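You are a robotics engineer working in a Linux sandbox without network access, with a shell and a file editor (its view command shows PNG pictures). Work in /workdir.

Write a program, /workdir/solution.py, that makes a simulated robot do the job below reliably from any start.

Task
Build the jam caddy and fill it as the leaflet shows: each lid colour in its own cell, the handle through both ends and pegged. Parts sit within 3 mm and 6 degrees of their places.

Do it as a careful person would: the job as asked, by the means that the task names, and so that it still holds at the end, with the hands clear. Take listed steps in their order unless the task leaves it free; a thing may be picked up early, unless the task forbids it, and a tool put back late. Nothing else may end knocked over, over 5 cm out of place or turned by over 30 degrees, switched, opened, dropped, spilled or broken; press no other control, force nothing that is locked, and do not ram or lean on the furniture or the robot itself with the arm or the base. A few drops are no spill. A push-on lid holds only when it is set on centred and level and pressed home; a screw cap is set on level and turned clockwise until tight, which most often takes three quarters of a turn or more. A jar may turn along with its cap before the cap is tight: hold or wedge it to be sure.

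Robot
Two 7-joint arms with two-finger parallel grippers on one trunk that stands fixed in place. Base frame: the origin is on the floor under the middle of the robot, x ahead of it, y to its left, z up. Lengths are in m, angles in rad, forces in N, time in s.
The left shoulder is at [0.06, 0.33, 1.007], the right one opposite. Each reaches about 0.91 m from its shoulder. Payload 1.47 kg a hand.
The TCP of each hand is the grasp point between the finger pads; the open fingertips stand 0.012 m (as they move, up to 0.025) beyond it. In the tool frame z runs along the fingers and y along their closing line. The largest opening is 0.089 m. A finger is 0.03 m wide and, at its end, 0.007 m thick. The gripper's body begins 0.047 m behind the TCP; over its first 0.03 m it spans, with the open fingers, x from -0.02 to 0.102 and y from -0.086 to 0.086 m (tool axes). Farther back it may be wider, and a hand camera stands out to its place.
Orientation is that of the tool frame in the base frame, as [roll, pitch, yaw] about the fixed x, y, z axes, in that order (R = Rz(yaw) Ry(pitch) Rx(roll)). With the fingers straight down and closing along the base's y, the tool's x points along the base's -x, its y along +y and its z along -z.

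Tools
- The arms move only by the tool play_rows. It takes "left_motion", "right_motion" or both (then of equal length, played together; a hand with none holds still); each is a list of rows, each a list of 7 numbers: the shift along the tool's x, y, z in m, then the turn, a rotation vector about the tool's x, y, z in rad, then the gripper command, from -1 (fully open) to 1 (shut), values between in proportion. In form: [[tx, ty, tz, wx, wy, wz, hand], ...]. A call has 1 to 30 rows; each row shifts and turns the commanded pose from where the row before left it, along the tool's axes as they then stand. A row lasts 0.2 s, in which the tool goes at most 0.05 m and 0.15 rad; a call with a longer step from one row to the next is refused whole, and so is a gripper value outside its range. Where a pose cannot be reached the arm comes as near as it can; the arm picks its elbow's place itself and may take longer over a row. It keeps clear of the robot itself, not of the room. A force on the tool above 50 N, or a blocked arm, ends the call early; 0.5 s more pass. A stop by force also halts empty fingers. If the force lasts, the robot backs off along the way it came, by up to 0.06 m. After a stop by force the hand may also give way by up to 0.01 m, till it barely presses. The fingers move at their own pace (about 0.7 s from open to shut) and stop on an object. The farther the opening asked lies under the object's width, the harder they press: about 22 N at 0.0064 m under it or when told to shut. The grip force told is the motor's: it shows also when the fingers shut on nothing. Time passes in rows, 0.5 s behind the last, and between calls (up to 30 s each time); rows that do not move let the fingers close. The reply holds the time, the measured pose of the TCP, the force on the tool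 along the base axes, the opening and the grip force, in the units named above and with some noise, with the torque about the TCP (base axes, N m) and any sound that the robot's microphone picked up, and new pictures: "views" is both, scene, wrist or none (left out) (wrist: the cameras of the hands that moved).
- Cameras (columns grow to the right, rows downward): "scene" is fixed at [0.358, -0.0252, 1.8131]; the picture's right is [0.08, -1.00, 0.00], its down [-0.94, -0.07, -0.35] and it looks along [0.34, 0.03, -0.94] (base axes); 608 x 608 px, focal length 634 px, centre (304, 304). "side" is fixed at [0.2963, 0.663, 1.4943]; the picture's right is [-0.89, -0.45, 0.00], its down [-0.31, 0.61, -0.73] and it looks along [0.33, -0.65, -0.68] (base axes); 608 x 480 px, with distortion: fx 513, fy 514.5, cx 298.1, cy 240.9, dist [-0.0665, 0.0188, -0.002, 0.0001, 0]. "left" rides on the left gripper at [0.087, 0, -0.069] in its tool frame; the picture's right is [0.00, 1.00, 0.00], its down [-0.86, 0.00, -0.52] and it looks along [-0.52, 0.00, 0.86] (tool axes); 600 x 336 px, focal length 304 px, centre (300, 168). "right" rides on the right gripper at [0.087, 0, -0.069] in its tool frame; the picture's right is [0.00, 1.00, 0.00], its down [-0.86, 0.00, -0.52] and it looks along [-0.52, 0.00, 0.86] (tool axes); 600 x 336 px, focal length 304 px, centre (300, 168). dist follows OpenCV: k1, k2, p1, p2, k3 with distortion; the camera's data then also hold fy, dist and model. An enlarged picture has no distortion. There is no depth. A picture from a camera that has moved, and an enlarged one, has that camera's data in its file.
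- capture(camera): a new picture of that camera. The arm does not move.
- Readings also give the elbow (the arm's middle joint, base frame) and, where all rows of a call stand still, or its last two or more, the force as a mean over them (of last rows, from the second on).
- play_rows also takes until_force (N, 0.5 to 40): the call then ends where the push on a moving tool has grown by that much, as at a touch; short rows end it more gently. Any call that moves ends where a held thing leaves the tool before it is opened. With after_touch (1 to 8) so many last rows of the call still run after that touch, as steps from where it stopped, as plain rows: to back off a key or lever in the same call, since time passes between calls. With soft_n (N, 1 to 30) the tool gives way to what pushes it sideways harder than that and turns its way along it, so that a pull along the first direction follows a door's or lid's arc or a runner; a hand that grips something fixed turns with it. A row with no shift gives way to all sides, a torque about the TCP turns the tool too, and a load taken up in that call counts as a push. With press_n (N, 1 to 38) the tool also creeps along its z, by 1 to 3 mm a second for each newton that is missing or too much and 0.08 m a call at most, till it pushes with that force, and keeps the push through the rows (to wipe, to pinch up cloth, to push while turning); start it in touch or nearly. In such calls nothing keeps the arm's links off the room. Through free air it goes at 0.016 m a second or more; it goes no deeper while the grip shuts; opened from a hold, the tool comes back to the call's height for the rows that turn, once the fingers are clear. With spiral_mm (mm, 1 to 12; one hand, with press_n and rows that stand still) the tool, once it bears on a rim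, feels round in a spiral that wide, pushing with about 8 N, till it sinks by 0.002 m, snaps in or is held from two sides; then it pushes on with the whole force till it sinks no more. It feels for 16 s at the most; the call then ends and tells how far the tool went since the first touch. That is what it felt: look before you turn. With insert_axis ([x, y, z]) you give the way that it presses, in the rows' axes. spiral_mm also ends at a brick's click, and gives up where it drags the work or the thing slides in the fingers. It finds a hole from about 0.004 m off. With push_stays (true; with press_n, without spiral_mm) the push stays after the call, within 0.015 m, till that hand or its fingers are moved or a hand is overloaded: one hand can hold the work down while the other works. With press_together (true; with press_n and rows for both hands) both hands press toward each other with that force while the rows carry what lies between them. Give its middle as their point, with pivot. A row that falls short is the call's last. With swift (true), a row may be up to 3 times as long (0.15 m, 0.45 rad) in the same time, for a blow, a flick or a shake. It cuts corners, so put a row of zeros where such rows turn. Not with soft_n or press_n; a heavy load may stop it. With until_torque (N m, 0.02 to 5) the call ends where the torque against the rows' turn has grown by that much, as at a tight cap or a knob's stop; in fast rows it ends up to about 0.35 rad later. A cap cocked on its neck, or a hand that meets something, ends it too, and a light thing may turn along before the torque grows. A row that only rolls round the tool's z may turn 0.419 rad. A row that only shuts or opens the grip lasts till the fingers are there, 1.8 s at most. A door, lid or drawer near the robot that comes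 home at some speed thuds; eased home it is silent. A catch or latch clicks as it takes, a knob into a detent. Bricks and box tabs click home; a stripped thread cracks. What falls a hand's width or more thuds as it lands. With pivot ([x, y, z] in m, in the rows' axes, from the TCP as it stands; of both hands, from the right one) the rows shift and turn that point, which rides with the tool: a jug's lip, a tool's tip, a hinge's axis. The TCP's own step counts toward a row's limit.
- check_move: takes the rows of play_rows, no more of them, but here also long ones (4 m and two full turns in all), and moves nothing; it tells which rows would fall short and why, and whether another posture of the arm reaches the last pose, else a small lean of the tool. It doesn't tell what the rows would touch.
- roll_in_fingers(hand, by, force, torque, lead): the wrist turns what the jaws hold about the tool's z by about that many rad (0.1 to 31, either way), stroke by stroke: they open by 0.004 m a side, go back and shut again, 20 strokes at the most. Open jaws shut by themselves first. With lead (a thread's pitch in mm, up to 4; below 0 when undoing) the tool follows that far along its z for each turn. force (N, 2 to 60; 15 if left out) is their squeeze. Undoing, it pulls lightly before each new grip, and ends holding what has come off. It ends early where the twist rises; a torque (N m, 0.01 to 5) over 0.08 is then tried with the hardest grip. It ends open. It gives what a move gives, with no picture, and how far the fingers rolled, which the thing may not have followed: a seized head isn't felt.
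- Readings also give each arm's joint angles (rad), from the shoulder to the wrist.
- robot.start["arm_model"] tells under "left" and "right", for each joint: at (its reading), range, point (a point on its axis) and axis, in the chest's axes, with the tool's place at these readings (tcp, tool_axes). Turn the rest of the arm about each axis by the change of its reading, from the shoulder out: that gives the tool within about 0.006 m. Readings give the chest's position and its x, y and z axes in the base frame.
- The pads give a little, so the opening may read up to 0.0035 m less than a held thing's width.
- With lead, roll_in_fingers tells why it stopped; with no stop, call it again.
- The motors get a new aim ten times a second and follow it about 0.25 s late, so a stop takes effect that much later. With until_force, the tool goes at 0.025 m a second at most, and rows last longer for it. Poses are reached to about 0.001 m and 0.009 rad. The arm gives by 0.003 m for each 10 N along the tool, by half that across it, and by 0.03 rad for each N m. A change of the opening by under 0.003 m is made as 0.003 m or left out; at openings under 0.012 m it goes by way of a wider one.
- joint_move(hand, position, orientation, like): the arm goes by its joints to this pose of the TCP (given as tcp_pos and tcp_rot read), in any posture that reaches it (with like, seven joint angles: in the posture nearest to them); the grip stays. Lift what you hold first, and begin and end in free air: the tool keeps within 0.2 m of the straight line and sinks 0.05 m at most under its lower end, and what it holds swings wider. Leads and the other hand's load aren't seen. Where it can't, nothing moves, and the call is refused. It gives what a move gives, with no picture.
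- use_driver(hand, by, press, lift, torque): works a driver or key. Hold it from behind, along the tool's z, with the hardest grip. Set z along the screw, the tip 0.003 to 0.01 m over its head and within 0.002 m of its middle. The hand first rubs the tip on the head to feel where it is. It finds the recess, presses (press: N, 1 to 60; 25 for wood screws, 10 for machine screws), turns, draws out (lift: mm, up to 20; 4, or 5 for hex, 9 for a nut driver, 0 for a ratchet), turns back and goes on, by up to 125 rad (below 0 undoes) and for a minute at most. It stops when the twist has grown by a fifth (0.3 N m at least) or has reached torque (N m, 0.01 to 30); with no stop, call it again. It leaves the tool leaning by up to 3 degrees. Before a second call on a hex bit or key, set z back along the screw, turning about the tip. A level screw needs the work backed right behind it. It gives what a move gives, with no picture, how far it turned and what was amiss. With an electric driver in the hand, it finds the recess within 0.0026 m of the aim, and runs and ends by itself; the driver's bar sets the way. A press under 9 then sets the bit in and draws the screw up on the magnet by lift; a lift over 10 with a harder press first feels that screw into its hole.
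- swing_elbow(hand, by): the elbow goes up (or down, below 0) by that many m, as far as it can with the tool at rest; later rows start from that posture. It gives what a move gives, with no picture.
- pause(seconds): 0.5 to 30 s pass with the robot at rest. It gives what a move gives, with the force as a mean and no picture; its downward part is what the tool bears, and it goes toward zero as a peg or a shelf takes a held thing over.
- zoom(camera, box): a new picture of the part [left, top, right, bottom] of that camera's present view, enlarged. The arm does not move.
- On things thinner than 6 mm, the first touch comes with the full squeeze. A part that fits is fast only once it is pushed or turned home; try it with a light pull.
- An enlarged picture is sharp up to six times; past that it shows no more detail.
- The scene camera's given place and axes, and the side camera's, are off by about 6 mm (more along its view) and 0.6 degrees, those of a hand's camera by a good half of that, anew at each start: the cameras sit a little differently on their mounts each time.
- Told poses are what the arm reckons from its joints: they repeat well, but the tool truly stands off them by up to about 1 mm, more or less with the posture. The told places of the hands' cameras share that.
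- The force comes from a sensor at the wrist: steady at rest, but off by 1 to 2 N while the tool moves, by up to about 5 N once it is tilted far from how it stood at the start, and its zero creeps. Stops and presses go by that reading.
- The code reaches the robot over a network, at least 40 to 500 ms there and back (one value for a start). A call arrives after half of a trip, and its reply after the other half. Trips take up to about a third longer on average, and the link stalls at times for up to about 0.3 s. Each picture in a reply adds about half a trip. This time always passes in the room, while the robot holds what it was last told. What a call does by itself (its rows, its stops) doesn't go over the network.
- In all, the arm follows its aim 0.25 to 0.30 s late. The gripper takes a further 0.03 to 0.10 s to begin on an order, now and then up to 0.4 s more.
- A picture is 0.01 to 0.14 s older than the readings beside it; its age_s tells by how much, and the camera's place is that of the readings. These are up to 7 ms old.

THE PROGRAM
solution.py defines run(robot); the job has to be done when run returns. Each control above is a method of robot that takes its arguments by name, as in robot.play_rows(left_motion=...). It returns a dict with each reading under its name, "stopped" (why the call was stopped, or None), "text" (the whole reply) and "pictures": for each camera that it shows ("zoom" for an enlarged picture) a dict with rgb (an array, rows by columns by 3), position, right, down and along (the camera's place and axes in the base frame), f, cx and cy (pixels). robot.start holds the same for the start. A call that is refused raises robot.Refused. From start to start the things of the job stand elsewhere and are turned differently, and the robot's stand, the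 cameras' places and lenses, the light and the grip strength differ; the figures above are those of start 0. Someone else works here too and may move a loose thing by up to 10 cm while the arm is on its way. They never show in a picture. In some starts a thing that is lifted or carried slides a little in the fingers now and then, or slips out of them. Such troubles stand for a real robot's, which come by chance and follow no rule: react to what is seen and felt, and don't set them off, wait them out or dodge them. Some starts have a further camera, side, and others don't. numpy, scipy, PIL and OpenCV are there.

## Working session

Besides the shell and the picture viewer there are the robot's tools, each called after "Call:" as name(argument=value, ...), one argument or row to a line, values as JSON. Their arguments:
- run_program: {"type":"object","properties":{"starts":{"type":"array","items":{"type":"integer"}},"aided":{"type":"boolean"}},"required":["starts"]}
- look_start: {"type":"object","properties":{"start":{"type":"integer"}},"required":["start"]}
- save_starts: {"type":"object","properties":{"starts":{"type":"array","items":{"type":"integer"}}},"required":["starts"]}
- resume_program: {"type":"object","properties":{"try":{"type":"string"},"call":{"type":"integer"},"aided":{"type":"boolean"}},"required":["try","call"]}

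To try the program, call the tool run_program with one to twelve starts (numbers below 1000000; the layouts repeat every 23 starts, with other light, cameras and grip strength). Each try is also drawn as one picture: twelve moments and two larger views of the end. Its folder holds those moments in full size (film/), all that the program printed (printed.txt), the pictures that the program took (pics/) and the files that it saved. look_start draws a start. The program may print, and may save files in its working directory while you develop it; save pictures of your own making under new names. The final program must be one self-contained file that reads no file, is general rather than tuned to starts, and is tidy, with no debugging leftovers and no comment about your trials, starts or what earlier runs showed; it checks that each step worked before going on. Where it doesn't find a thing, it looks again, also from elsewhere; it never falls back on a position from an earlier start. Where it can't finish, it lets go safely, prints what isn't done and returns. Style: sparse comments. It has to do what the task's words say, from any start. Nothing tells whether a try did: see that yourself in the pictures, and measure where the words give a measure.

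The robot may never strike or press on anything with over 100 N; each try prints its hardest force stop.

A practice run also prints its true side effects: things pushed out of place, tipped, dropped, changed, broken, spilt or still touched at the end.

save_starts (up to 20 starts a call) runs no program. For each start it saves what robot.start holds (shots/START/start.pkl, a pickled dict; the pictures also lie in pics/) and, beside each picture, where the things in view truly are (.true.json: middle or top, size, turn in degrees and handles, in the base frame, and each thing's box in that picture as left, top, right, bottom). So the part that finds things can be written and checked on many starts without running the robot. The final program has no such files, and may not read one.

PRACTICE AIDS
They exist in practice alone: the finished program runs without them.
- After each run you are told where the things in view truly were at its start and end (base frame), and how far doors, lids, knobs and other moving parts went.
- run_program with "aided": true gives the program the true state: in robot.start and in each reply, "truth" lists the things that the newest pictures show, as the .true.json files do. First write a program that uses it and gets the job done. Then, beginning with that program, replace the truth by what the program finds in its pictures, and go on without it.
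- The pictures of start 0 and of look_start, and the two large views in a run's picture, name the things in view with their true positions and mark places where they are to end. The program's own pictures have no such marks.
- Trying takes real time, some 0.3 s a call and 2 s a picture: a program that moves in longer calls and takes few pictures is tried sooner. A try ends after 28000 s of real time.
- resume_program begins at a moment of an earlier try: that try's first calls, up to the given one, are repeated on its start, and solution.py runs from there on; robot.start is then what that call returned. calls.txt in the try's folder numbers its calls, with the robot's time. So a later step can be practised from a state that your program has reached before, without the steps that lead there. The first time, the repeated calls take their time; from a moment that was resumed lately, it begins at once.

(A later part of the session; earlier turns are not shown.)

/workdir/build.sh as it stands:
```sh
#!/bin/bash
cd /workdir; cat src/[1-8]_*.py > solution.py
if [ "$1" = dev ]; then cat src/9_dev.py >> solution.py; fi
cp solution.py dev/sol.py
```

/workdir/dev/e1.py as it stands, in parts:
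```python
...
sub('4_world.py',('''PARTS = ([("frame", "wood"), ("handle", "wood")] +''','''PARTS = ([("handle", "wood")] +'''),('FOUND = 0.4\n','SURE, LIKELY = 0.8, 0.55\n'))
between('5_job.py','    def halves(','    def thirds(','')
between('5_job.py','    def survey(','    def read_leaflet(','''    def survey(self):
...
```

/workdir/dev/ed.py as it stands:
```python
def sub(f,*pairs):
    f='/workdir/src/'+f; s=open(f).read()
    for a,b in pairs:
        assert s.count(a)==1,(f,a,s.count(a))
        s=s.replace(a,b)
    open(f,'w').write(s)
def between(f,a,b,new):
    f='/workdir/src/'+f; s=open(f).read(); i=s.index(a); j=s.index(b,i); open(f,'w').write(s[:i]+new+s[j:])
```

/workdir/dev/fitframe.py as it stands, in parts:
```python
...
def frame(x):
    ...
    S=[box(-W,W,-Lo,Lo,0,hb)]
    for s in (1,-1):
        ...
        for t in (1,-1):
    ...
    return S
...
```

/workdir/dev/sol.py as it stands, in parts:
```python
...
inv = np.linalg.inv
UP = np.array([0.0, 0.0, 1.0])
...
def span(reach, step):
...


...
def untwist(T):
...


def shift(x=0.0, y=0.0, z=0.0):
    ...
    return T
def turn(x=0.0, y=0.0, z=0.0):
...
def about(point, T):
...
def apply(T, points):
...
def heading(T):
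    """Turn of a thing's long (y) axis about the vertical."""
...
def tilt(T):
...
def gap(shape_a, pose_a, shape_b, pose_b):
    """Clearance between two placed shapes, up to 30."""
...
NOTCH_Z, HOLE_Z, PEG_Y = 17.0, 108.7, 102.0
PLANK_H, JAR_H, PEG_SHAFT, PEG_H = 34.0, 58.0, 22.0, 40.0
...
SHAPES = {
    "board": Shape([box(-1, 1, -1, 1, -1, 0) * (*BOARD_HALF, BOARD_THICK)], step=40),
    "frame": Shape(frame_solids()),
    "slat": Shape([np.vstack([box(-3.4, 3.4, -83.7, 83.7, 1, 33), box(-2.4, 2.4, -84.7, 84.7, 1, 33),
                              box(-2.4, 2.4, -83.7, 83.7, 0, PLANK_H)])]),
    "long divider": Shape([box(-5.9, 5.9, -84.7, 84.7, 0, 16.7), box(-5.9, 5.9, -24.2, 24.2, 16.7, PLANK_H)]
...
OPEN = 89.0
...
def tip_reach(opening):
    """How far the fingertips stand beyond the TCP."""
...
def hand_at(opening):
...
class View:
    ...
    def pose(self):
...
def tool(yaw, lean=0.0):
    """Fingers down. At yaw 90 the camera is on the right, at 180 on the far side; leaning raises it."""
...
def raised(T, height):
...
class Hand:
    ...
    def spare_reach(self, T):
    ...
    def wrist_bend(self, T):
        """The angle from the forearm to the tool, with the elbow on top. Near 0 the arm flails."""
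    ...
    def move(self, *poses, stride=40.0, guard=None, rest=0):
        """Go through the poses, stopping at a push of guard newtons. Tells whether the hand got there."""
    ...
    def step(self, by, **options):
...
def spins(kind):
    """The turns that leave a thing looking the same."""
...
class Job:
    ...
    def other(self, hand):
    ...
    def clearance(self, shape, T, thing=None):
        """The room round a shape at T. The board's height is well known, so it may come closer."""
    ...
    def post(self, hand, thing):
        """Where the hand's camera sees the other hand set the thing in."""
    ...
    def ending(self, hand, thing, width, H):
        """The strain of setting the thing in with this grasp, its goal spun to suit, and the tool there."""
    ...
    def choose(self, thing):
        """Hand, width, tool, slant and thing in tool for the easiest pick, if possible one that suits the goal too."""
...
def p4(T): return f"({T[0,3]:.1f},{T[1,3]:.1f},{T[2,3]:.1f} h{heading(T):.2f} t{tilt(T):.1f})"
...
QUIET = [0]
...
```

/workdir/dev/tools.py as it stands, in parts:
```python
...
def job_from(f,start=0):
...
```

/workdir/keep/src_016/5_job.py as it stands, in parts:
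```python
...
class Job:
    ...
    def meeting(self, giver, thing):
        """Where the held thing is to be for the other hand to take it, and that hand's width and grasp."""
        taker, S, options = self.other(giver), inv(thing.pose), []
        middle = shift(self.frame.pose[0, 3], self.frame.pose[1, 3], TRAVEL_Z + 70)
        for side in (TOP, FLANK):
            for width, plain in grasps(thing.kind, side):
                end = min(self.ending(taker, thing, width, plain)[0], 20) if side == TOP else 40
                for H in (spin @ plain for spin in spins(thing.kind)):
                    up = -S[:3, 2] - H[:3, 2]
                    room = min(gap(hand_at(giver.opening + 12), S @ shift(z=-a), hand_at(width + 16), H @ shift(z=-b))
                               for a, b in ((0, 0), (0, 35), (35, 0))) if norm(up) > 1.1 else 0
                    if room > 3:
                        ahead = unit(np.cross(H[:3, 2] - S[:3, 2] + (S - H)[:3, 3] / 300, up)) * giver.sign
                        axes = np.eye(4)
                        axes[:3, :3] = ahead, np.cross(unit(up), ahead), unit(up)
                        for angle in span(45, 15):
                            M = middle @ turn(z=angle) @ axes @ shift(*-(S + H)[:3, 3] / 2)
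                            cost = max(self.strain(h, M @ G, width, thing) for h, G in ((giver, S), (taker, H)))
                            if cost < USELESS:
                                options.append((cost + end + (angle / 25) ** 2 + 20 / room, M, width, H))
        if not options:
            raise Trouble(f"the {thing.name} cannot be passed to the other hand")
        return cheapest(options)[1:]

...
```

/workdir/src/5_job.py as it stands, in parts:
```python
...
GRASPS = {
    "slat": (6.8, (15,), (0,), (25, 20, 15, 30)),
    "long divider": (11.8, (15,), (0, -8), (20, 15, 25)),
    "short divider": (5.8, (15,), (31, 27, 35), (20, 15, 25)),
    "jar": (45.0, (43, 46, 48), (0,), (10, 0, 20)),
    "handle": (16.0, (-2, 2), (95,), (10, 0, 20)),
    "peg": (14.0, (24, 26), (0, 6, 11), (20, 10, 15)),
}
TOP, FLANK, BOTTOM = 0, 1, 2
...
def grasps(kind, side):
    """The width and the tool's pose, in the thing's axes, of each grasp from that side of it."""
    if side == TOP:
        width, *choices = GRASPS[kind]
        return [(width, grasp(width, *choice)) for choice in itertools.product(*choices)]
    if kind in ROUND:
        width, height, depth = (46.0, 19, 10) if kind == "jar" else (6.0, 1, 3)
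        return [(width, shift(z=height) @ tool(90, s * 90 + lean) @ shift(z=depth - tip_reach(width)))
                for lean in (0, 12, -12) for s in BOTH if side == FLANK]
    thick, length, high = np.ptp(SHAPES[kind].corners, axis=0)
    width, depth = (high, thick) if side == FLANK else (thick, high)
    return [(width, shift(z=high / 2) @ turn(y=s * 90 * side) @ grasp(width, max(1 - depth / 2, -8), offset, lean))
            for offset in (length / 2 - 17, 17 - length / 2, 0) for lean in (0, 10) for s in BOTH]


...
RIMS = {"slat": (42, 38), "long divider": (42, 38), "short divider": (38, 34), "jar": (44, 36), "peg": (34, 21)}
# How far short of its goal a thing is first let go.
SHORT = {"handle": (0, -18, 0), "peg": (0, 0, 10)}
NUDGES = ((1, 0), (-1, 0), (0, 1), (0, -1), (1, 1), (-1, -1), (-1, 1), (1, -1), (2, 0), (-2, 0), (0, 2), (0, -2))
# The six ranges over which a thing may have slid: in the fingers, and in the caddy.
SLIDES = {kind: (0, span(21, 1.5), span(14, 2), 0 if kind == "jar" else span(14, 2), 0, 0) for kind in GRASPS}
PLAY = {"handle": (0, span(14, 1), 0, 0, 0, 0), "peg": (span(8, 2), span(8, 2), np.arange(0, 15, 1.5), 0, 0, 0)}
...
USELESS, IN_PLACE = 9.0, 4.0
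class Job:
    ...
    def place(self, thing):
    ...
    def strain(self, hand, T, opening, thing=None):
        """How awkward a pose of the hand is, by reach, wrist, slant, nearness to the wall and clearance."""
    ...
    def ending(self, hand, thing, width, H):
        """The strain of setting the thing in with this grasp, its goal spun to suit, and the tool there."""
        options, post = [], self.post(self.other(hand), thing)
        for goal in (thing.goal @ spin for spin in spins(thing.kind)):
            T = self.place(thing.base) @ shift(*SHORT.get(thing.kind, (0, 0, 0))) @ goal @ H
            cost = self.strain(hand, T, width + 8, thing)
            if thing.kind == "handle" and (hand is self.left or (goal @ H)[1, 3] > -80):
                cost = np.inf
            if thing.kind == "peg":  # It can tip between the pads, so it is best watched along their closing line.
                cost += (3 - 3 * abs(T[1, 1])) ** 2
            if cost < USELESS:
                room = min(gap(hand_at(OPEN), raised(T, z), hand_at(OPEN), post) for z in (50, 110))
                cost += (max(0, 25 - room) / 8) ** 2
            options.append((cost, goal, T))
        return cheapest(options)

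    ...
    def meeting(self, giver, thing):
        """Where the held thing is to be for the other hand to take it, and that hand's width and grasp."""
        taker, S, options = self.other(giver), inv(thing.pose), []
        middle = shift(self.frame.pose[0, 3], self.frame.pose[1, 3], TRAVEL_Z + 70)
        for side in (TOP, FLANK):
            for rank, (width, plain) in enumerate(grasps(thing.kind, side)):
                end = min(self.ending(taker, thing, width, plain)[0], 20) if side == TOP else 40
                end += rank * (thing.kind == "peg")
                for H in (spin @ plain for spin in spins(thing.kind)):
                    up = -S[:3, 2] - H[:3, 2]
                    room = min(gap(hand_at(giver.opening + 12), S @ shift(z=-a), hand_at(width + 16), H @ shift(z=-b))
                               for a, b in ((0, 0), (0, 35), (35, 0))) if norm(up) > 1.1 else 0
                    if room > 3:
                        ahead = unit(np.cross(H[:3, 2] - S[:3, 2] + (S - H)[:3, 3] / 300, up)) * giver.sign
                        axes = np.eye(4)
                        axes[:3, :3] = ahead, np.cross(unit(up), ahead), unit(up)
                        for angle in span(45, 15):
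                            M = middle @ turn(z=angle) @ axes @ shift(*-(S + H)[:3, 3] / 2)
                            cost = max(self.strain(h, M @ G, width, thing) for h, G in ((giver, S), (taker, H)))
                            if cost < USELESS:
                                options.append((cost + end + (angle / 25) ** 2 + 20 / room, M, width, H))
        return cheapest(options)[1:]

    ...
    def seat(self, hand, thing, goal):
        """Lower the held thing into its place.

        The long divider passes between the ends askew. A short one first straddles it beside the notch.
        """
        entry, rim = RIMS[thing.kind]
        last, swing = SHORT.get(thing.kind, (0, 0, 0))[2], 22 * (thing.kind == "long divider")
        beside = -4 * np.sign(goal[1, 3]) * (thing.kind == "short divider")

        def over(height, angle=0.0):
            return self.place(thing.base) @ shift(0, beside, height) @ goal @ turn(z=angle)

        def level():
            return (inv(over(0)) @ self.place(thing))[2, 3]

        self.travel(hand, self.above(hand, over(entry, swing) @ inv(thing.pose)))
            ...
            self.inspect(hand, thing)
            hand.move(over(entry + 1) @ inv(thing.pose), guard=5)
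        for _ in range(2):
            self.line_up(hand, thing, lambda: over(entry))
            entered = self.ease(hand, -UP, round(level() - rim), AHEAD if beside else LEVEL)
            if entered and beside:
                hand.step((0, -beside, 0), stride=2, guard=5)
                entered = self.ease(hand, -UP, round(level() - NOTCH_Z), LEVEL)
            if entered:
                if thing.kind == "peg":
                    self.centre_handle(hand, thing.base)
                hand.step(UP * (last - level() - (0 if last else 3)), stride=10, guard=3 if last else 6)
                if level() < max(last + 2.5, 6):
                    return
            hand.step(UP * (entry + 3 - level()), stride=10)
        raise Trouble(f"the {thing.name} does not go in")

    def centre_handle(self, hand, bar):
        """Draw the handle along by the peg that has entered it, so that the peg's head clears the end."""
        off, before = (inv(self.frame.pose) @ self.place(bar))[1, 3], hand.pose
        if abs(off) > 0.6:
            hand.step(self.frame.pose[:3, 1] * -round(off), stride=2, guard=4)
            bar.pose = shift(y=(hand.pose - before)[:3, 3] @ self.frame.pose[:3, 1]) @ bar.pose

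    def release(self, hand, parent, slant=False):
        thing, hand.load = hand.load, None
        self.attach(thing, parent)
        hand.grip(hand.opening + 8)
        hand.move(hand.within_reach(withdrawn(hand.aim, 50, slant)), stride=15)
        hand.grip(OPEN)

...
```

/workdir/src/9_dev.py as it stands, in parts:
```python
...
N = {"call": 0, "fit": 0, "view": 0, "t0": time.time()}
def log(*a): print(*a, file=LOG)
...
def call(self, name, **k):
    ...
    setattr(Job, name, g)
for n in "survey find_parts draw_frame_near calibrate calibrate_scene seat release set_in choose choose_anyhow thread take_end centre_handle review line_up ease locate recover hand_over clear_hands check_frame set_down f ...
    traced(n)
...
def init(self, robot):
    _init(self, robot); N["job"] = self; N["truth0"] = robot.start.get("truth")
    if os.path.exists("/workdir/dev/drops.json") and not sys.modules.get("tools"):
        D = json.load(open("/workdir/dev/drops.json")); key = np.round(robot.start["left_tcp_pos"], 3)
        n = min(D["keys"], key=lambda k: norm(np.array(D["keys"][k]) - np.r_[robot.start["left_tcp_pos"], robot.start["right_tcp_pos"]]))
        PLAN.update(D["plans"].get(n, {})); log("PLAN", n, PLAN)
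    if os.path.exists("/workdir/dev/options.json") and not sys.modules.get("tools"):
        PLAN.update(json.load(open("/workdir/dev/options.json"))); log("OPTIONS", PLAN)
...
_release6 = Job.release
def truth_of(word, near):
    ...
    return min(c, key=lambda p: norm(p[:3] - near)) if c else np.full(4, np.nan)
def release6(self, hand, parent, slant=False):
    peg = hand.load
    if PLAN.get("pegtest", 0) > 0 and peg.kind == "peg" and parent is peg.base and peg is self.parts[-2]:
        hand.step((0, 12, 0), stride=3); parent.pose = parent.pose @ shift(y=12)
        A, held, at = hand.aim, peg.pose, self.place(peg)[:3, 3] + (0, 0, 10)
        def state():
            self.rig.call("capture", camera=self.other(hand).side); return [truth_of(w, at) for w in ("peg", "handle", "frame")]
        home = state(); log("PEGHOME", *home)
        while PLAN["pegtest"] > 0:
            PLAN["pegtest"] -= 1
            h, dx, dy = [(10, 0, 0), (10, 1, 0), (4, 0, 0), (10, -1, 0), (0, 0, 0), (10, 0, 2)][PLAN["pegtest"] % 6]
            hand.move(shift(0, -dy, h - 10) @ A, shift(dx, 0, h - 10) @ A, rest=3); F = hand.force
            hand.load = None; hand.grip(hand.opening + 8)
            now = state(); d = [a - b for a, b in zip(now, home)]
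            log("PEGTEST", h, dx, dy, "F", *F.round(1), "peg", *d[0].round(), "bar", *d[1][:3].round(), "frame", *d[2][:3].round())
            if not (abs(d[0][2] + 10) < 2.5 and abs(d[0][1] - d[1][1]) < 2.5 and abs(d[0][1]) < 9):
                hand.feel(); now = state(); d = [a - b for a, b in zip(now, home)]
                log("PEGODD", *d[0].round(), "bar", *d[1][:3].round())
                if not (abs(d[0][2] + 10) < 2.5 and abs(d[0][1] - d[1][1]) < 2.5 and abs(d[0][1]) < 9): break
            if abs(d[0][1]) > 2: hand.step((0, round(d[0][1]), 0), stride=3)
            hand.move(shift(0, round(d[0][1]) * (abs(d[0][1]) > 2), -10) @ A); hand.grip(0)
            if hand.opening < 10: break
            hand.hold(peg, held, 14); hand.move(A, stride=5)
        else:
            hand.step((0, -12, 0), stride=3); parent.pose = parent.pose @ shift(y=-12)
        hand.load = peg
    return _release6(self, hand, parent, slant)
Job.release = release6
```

```bash
cd /workdir
cat > /tmp/e.py <<'EOF'
import sys; sys.path.insert(0,'/workdir/dev')
from ed import *
sub('5_job.py',
('''    "peg": (14.0, (24, 26), (0, 6, 11), (20, 10, 15)),
''',''),
('''    if side == TOP:
        width, *choices = GRASPS[kind]
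''','''    if side == TOP and kind == "peg":  # At the edge of the pads, so that they can pass beside an end of the frame.
        return [(14.0, shift(z=28 + lean / 8) @ tool(90, lean) @ shift(x=offset, z=-tip_reach(14)))
                for lean in (10, 20, 30) for offset in (-10, 11)]
    if side == TOP:
        width, *choices = GRASPS[kind]
'''),
('''# How far short of its goal a thing is first let go.
SHORT = {"handle": (0, -18, 0), "peg": (0, 0, 10)}
''','''# How far short of its goal a thing stops: the handle for a new grip, a peg for a turn.
SHORT, PEG_TURN = {"handle": (0, -18, 0), "peg": (0, 0, 14)}, 75
'''),
('''0 if kind == "jar" else span(14, 2), 0, 0) for kind in GRASPS}''','''0 if kind == "jar" else span(14, 2), 0, 0) for kind in SHAPES}'''),
('''            T = self.place(thing.base) @ shift(*SHORT.get(thing.kind, (0, 0, 0))) @ goal @ H
            cost = self.strain(hand, T, width + 8, thing)
            if thing.kind == "handle" and (hand is self.left or (goal @ H)[1, 3] > -80):
                cost = np.inf
            if thing.kind == "peg":  # It can tip between the pads, so it is best watched along their closing line.
                cost += (3 - 3 * abs(T[1, 1])) ** 2
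''','''            T = self.place(thing.base) @ shift(*SHORT.get(thing.kind, (0, 0, 0))) @ goal @ H
            cost = self.strain(hand, T, width + 8, thing)
            if thing.kind == "handle" and (hand is self.left or (goal @ H)[1, 3] > -80):
                cost = np.inf
            if thing.kind == "peg" and cost < USELESS + 5:
                turned = self.place(thing.base) @ goal @ turn(z=-PEG_TURN * hand.sign) @ H
                cost = max(cost, self.strain(hand, turned, width + 8, thing))
'''),
('''                end += rank * (thing.kind == "peg")
''',''),
('''            for rank, (width, plain) in enumerate(grasps(thing.kind, side)):
''','''            for width, plain in grasps(thing.kind, side):
'''),
('''        last, swing = SHORT.get(thing.kind, (0, 0, 0))[2], 22 * (thing.kind == "long divider")
''','''        swing = 22 * (thing.kind == "long divider")
'''),
('''            if entered:
                if thing.kind == "peg":
                    self.centre_handle(hand, thing.base)
                hand.step(UP * (last - level() - (0 if last else 3)), stride=10, guard=3 if last else 6)
                if level() < max(last + 2.5, 6):
                    return
''','''            if entered and thing.kind == "peg":
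                self.sink_peg(hand, thing, level)
            elif entered:
                hand.step(-UP * (level() + 3), stride=10, guard=6)
            if level() < (12 if thing.kind == "peg" else 6):
                return
'''),
)
between('5_job.py','    def centre_handle(','    def release(','''    def sink_peg(self, hand, peg, level):
        """Centre the handle by the peg that has entered it, turn the fingers clear of the end, and lower the peg."""
        bar, before, along = peg.base, hand.pose, self.frame.pose[:3, 1]
        off = (inv(self.frame.pose) @ self.place(bar))[1, 3]
        if abs(off) > 0.6:
            hand.step(along * -round(off), stride=2, guard=4)
            bar.pose = shift(y=(hand.pose - before)[:3, 3] @ along) @ bar.pose
        if hand.step(UP * round(SHORT["peg"][2] - level()), guard=3):
            pivot, angles = apply(hand.aim @ peg.pose, 5 * UP), np.linspace(0, -PEG_TURN * hand.sign, 12)[1:]
            hand.move(*(about(pivot, turn(z=angle)) @ hand.aim for angle in angles), guard=6)
            hand.step(-UP * round(level()), stride=4, guard=3)

''')
sub('9_dev.py',('centre_handle review','sink_peg review'))
EOF
python3 /tmp/e.py; ./build.sh dev; ls runs/042_start191/*.pkl | tail -32 | xargs -n1 basename | tr '\n' ' '; grep -n "fit[0-9]\|set_in\|sight" runs/042_start191/log.txt | sed -n '12,60p' | cut -c1-70; cat dev/t79.py
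```

```text
fit015.pkl fit016.pkl fit017.pkl fit018.pkl fit019.pkl fit020.pkl fit021.pkl fit022.pkl fit023.pkl fit024.pkl fit025.pkl fit026.pkl fit027.pkl fit028.pkl fit029.pkl fit030.pkl fit031.pkl register006.pkl register007.pkl register011.pkl register015.pkl search_frame.pkl search_handle.pkl sight008.pkl sight009.pkl sight010.pkl sight023.pkl sight024.pkl sight043.pkl sight044.pkl sight057.pkl sight058.pkl 58: sight20 blue jar r15 True 0.76 0.96 (666.2,-416.5,730.9 h-3.49 t0.
59: sight20 purple jar r15 True 0.86 0.91 (671.5,-246.4,730.9 h-0.18 t
60: sight22 slat r15 True 0.94 0.87 (652.3,266.5,731.0 h-1.66 t0.0) mo
61: sight22 slat r15 True 0.97 0.83 (597.1,268.0,731.0 h-1.67 t0.0) mo
62: sight22 short divider r15 True 0.93 0.93 (766.9,187.6,731.0 h-1.70
63: sight22 short divider r15 True 0.95 0.85 (771.2,332.8,731.0 h-1.51
64: sight22 long divider r15 True 0.96 0.76 (709.8,264.5,731.0 h-1.54 
65: sight22 peg r15 True 0.88 0.96 (667.8,125.1,732.0 h-1.84 t0.0) mov
66: sight22 peg r15 True 0.84 0.93 (597.6,127.0,732.0 h-2.00 t0.0) mov
85:set_in handle [call 54, 191s]
92: sight23 handle r30 True 0.93 0.89 (748.1,-327.4,741.0 h-1.53 t0.0)
95: sight24 handle r0 True 0.94 0.87 (748.2,-326.8,740.9 h-1.36 t0.0) 
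102: fit2 frame 0.94/1343.5 d[-0.34  0.59 -0.03 -0.    0.   -0.1 ] nud
104: fit3 frame 0.94/1343.0 d[-0.04 -0.24  0.03 -0.    0.   -0.  ] han
107: fit4 frame 0.93/1343.5 d[-0.4   0.8   0.03 -0.    0.   -0.11] nud
108: fit5 frame 0.93/1343.0 d[-0.17 -0.35  0.05 -0.    0.   -0.02] han
119: fit6 frame 0.95/1390.0 d[-0.21  0.33  0.23 -0.    0.   -0.11] nud
120: fit7 frame 0.95/1389.5 d[ 0.04  0.09  0.07 -0.   -0.    0.01] han
141: fit8 frame 0.94/1402.5 d[ 0.06  0.05  0.1  -0.    0.   -0.05] nud
142: fit9 frame 0.94/1423.5 d[ 0.    0.09 -0.01 -0.    0.    0.01] han
144: fit10 frame 0.94/1431.0 d[ 0.03  0.08  0.12 -0.    0.   -0.05] nu
145: fit11 frame 0.95/1429.0 d[ 0.    0.09  0.02 -0.    0.    0.  ] ha
150: fit12 frame 0.95/1514.0 d[ 0.01 -0.19  0.09 -0.    0.   -0.07] nu
151: fit13 frame 0.95/1514.5 d[-0.02  0.13  0.   -0.    0.    0.01] ha
153:set_in peg [call 111, 370s]
160: sight43 peg r30 True 0.96 0.98 (596.4,127.3,732.0 h-2.00 t0.0) mo
163: sight44 peg r0 True 0.96 0.98 (596.3,127.4,732.1 h-2.00 t0.0) mov
170: fit14 frame 0.95/1404.5 d[-0.44 -0.08 -0.26 -0.   -0.    0.14] nu
172: fit15 frame 0.95/1407.0 d[-0.05 -0.02 -0.03 -0.   -0.   -0.03] ha
176: fit16 frame 0.95/1397.5 d[-0.81  0.03 -0.33 -0.   -0.    0.08] nu
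177: fit17 frame 0.95/1398.5 d[-0.04 -0.07 -0.02 -0.   -0.   -0.03] ha
214: fit18 frame 0.95/1425.0 d[-0.85  0.29 -0.28 -0.   -0.    0.06] nu
216: fit19 frame 0.96/1422.5 d[-0.05 -0.03 -0.03 -0.   -0.   -0.03] ha
217: fit20 frame 0.96/1422.0 d[-0.84  0.25 -0.34 -0.   -0.    0.1 ] nu
218: fit21 frame 0.96/1423.5 d[-0.04 -0.03 -0.04 -0.   -0.   -0.03] ha
220:set_in peg [call 168, 491s]
225: sight57 peg r30 True 0.96 0.98 (666.5,124.9,732.0 h-1.84 t0.0) mo
228: sight58 peg r0 True 0.96 0.99 (666.5,125.0,732.1 h-1.84 t0.0) mov
235: fit22 frame 0.84/1816.0 d[-0.46  0.31 -0.07 -0.   -0.   -0.06] nu
237: fit23 frame 0.85/1817.5 d[-0.1   0.   -0.01  0.   -0.   -0.01] ha
241: fit24 frame 0.85/1598.5 d[-0.55  0.28 -0.07 -0.   -0.   -0.03] nu
242: fit25 frame 0.85/1598.5 d[-0.04  0.14  0.   -0.   -0.   -0.01] ha
256: fit26 frame 0.85/1817.0 d[-0.41  0.21  0.09 -0.   -0.   -0.03] nu
257: fit27 frame 0.86/1817.5 d[-0.13  0.04  0.04 -0.   -0.   -0.01] ha
261: fit28 frame 0.95/2104.5 d[-0.16 -0.02  0.13 -0.   -0.   -0.03] nu
262: fit29 frame 0.95/2106.0 d[ 0.09  0.1  -0.06 -0.    0.   -0.01] ha
265: fit30 frame 0.93/2104.5 d[-0.15  0.39 -0.21 -0.   -0.   -0.11] nu
266: fit31 frame 0.94/2106.0 d[-0.2   0.22  0.05 -0.   -0.   -0.  ] ha
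from tools import *
import sol; sol.QUIET[0]=9
class R:
    def __init__(s,n): s.start=pickle.load(open(f'/workdir/shots/{n}/start.pkl','rb'))
def revived(run,name):
    job=Job(R(0)); job.clear_hands=job.check_frame=lambda:0; sol.PLAN.clear(); sol.revive(job,'/workdir/runs/'+run,name)
    for h in job.hands: h.pose=h.aim=shift(400,150*h.sign,850)@tool(180-90*h.sign)
    t=[p for p in job.parts if p not in job.world][0]
    return job,t
if __name__=='__main__':
  for a in sys.argv[1:]:
    run,n=a.split(':'); job,t=revived(run,f'carve{int(n):03d}')
    V,U,W,_,_=restore(f'/workdir/runs/{run}/carve{int(n):03d}.pkl'); px=pickle.load(open(f'/workdir/runs/{run}/carve{int(n):03d}.pkl','rb'))['pixels']
    print(sol._recognise(V,t,job.world,px),p4(t.pose)); job.world.append(t); t0=time.time()
    try: job.choose(t) or job.choose_anyhow(t)
    except Trouble: pass
    print(f'{time.time()-t0:.0f}s')
```

```bash
cd /workdir/dev; cat > t92.py <<'EOF'
from tools import *
import sol; sol.QUIET[0]=9
sol.log=lambda *a:0
for dx,dy in ((0,0),(10,-55),(10,95),(-15,35)):
  for k,side in ((0,1),(1,-1)):
    job,V,U,W=job_from('/workdir/runs/042_start191/sight043.pkl')
    for t in W:
        if t.parent is None: t.pose=shift(dx,dy)@t.pose
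    for h in job.hands: h.pose=h.aim=shift(400,150*h.sign,850)@tool(180-90*h.sign)
    bar=[t for t in W if t.kind=='handle'][0]; peg=sorted([t for t in W if t.kind=='peg'],key=lambda t:t.pose[0,3])[k]
    peg.base,peg.goal=bar,shift(0,side*PEG_Y,16-PEG_SHAFT); t0=time.time()
    hand,w,T,sl,held=job.choose(peg); H=inv(held); cost,goal,E=job.ending(hand,peg,w,H)
    F=job.place(bar)@goal@turn(z=-PEG_TURN*hand.sign)@H; post=job.post(job.other(hand),peg)
    mid=[job.place(bar)@shift(z=14)@goal@turn(z=-a*hand.sign)@H for a in range(0,76,15)]
    print(f'frame {job.frame.pose[:2,3].round()} {hand.side} pick {p4(T)} off {held[0,3]:.0f} cost {cost:.1f} entry h{heading(E):.0f} t{tilt(E):.0f} sp{hand.spare_reach(E):.0f} final h{heading(F):.0f} sp{hand.spare_reach(F):.0f} bend{hand.wrist_bend(F):.0f} clear {job.clearance(hand_at(22),F,peg):.1f}',
      f'mid {min(job.clearance(hand_at(14),M,peg) for M in mid):.1f} watcher',*[f'{gap(hand_at(OPEN),M,hand_at(OPEN),post):.0f}' for M in (E,mid[3],F,raised(F,50),raised(F,110))],f'{time.time()-t0:.0f}s')
EOF
python3 t92.py
```

```text
frame [615. -34.] left pick (593.6,144.5,782.5 h103.00 t160.0) off -0 cost 2.0 entry h165 t160 sp199 final h90 sp140 bend50 clear 2.7 mid 6.3 watcher 30 30 30 30 30 1s
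frame [615. -34.] left pick (668.7,123.5,789.7 h118.16 t160.0) off -21 cost 1.9 entry h165 t160 sp63 final h90 sp43 bend57 clear 2.8 mid 7.8 watcher 24 30 30 30 30 1s
frame [625. -89.] left pick (603.6,89.5,782.5 h103.00 t160.0) off -0 cost 2.0 entry h165 t160 sp164 final h90 sp114 bend51 clear 2.7 mid 6.3 watcher 30 30 30 30 30 1s
frame [625. -89.] left pick (677.2,72.9,790.8 h103.16 t150.0) off -27 cost 4.5 entry h165 t150 sp54 final h90 sp29 bend53 clear 2.1 mid 7.7 watcher 26 30 30 30 30 0s
frame [625.  61.] left pick (603.6,239.5,782.5 h103.00 t160.0) off -0 cost 2.0 entry h165 t160 sp225 final h90 sp148 bend53 clear 2.7 mid 6.3 watcher 30 30 30 30 30 1s
frame [625.  61.] left pick (684.3,219.8,787.7 h178.16 t170.0) off -16 cost 0.9 entry h165 t170 sp71 final h90 sp58 bend61 clear 3.7 mid 8.1 watcher 24 24 19 28 18 1s
frame [600.   1.] left pick (578.6,179.5,782.5 h103.00 t160.0) off -0 cost 2.0 entry h165 t160 sp228 final h90 sp163 bend49 clear 2.7 mid 6.3 watcher 30 30 30 30 30 1s
frame [600.   1.] left pick (659.3,159.8,787.7 h178.16 t170.0) off -16 cost 0.9 entry h165 t170 sp55 final h90 sp46 bend62 clear 3.7 mid 8.1 watcher 24 24 19 28 18 1s
```

```bash
cd /workdir/dev; cat > t93.py <<'EOF'
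from tools import *
import sol; sol.QUIET[0]=9
sol.log=lambda *a:0
job,V,U,W=job_from('/workdir/runs/042_start191/sight043.pkl')
bar=[t for t in W if t.kind=='handle'][0]; peg=sorted([t for t in W if t.kind=='peg'],key=lambda t:t.pose[0,3])[0]
peg.base,peg.goal=bar,shift(0,PEG_Y,16-PEG_SHAFT); hand=job.left
print(untwist(bar.pose))
for w,H in grasps('peg',TOP):
    cost,goal,E=job.ending(hand,peg,w,H); F=job.place(bar)@goal@turn(z=-PEG_TURN)@H
    picks=[peg.pose@s@H for s in spins('peg')]
    print(f'{cost:.1f} h{heading(E):.0f} t{tilt(E):.0f} entry {job.strain(hand,E,22,peg):.1f} final {job.strain(hand,F,22,peg):.1f}',[(o.kind,round(gap(hand_at(22),F,o.shape,job.place(o)),1)) for o in (job.frame,bar)],
      'picks',[f'{heading(T):.0f}:{job.strain(hand,T,30,peg):.1f}' for T in picks if 85<heading(T)%360<200])
EOF
python3 t93.py
```

```text
[ -0.3   -0.59 100.7   -0.03  -0.15   0.04]
2.6 h165 t170 entry 0.0 final 2.6 [('frame', np.float64(2.4)), ('handle', np.float64(5.1))] picks ['88:3.1', '103:3.7', '118:3.5', '133:0.1', '148:0.4', '163:0.6', '178:0.4', '-167:24.0']
14.7 h-30 t170 entry 12.9 final 14.7 [('frame', np.float64(-1.1)), ('handle', np.float64(5.8))] picks ['88:0.0', '103:0.0', '118:0.0', '133:0.0', '148:0.0', '163:3.8', '178:51.8', '-167:65.8']
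2.0 h165 t160 entry 0.1 final 2.0 [('frame', np.float64(2.7)), ('handle', np.float64(4.1))] picks ['88:0.0', '103:0.0', '118:1.4', '133:7.2', '148:15.1', '163:17.7', '178:11.3', '-167:18.7']
8.3 h165 t160 entry 0.0 final 8.3 [('frame', np.float64(0.4)), ('handle', np.float64(5.6))] picks ['88:0.0', '103:0.0', '118:0.9', '133:5.5', '148:11.4', '163:13.3', '178:13.6', '-167:34.5']
6.8 h-180 t150 entry 3.6 final 6.5 [('frame', np.float64(0.9)), ('handle', np.float64(2.2))] picks ['88:0.0', '103:0.0', '118:1.4', '133:7.9', '148:14.9', '163:16.7', '178:11.8', '-167:6.3']
7.4 h-180 t150 entry 1.7 final 6.5 [('frame', np.float64(0.9)), ('handle', np.float64(5.6))] picks ['88:0.0', '103:0.0', '118:1.4', '133:8.7', '148:18.7', '163:22.3', '178:13.8', '-167:26.5']
```

```bash
cd /workdir; cat > /tmp/e.py <<'EOF'
import sys; sys.path.insert(0,'/workdir/dev')
from ed import *
sub('5_job.py',
('for offset in (-10, 11)]','for offset in (-9.5, 11)]'),
('turned = self.place(thing.base) @ goal @ turn(z=-PEG_TURN * hand.sign) @ H','turned = self.frame.pose @ thing.base.goal @ goal @ turn(z=-PEG_TURN * hand.sign) @ H'),
)
between('9_dev.py','def release6(','Job.release = release6','''def release6(self, hand, parent, slant=False):
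    peg = hand.load
    if not (peg.kind == "peg" and parent is peg.base and N.get("truth")): return _release6(self, hand, parent, slant)
    at = self.place(peg)[:3, 3] + (0, 0, 20); level = (inv(self.place(parent) @ peg.goal) @ self.place(peg))[:3, 3]
    def state():
        self.rig.call("capture", camera=self.other(hand).side); return [truth_of(w, at) for w in ("peg", "handle", "frame")]
    a = state(); _release6(self, hand, parent, slant); b = state()
    log("PEGREL", "level", *level.round(1), "peg", *(b[0] - a[0]).round(), "bar", *(b[1] - a[1])[:3].round(), "off", *(b[1] - b[2])[:2].round(), "z", b[0][2].round())
''')
EOF
python3 /tmp/e.py; ./build.sh dev; cd dev; python3 t92.py | cut -c1-200; cd ..; echo '{"skip":[0,1,2,3,4,5,6,7,8,9,10],"again":2}' > dev/options.json; sync
```

```text
Traceback (most recent call last):
  File "/workdir/dev/t92.py", line 12, in <module>
    hand,w,T,sl,held=job.choose(peg); H=inv(held); cost,goal,E=job.ending(hand,peg,w,H)
                     ~~~~~~~~~~^^^^^
  File "/workdir/dev/sol.py", line 2064, in g
    r = f(self, *a, **k)
  File "/workdir/dev/sol.py", line 1212, in choose
    end, _, liked = self.ending(hand, thing, width, H) if direct else (0, None, tool(180))
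                    ~~~~~~~~~~~^^^^^^^^^^^^^^^^^^^^^^^
  File "/workdir/dev/sol.py", line 1197, in ending
    turned = self.frame.pose @ thing.base.goal @ goal @ turn(z=-PEG_TURN * hand.sign) @ H
             ~~~~~~~~~~~~~~~~^~~~~~~~~~~~~~~~~
ValueError: matmul: Input operand 1 does not have enough dimensions (has 0, gufunc core with signature (n?,k),(k,m?)->(n?,m?) requires 1)
```

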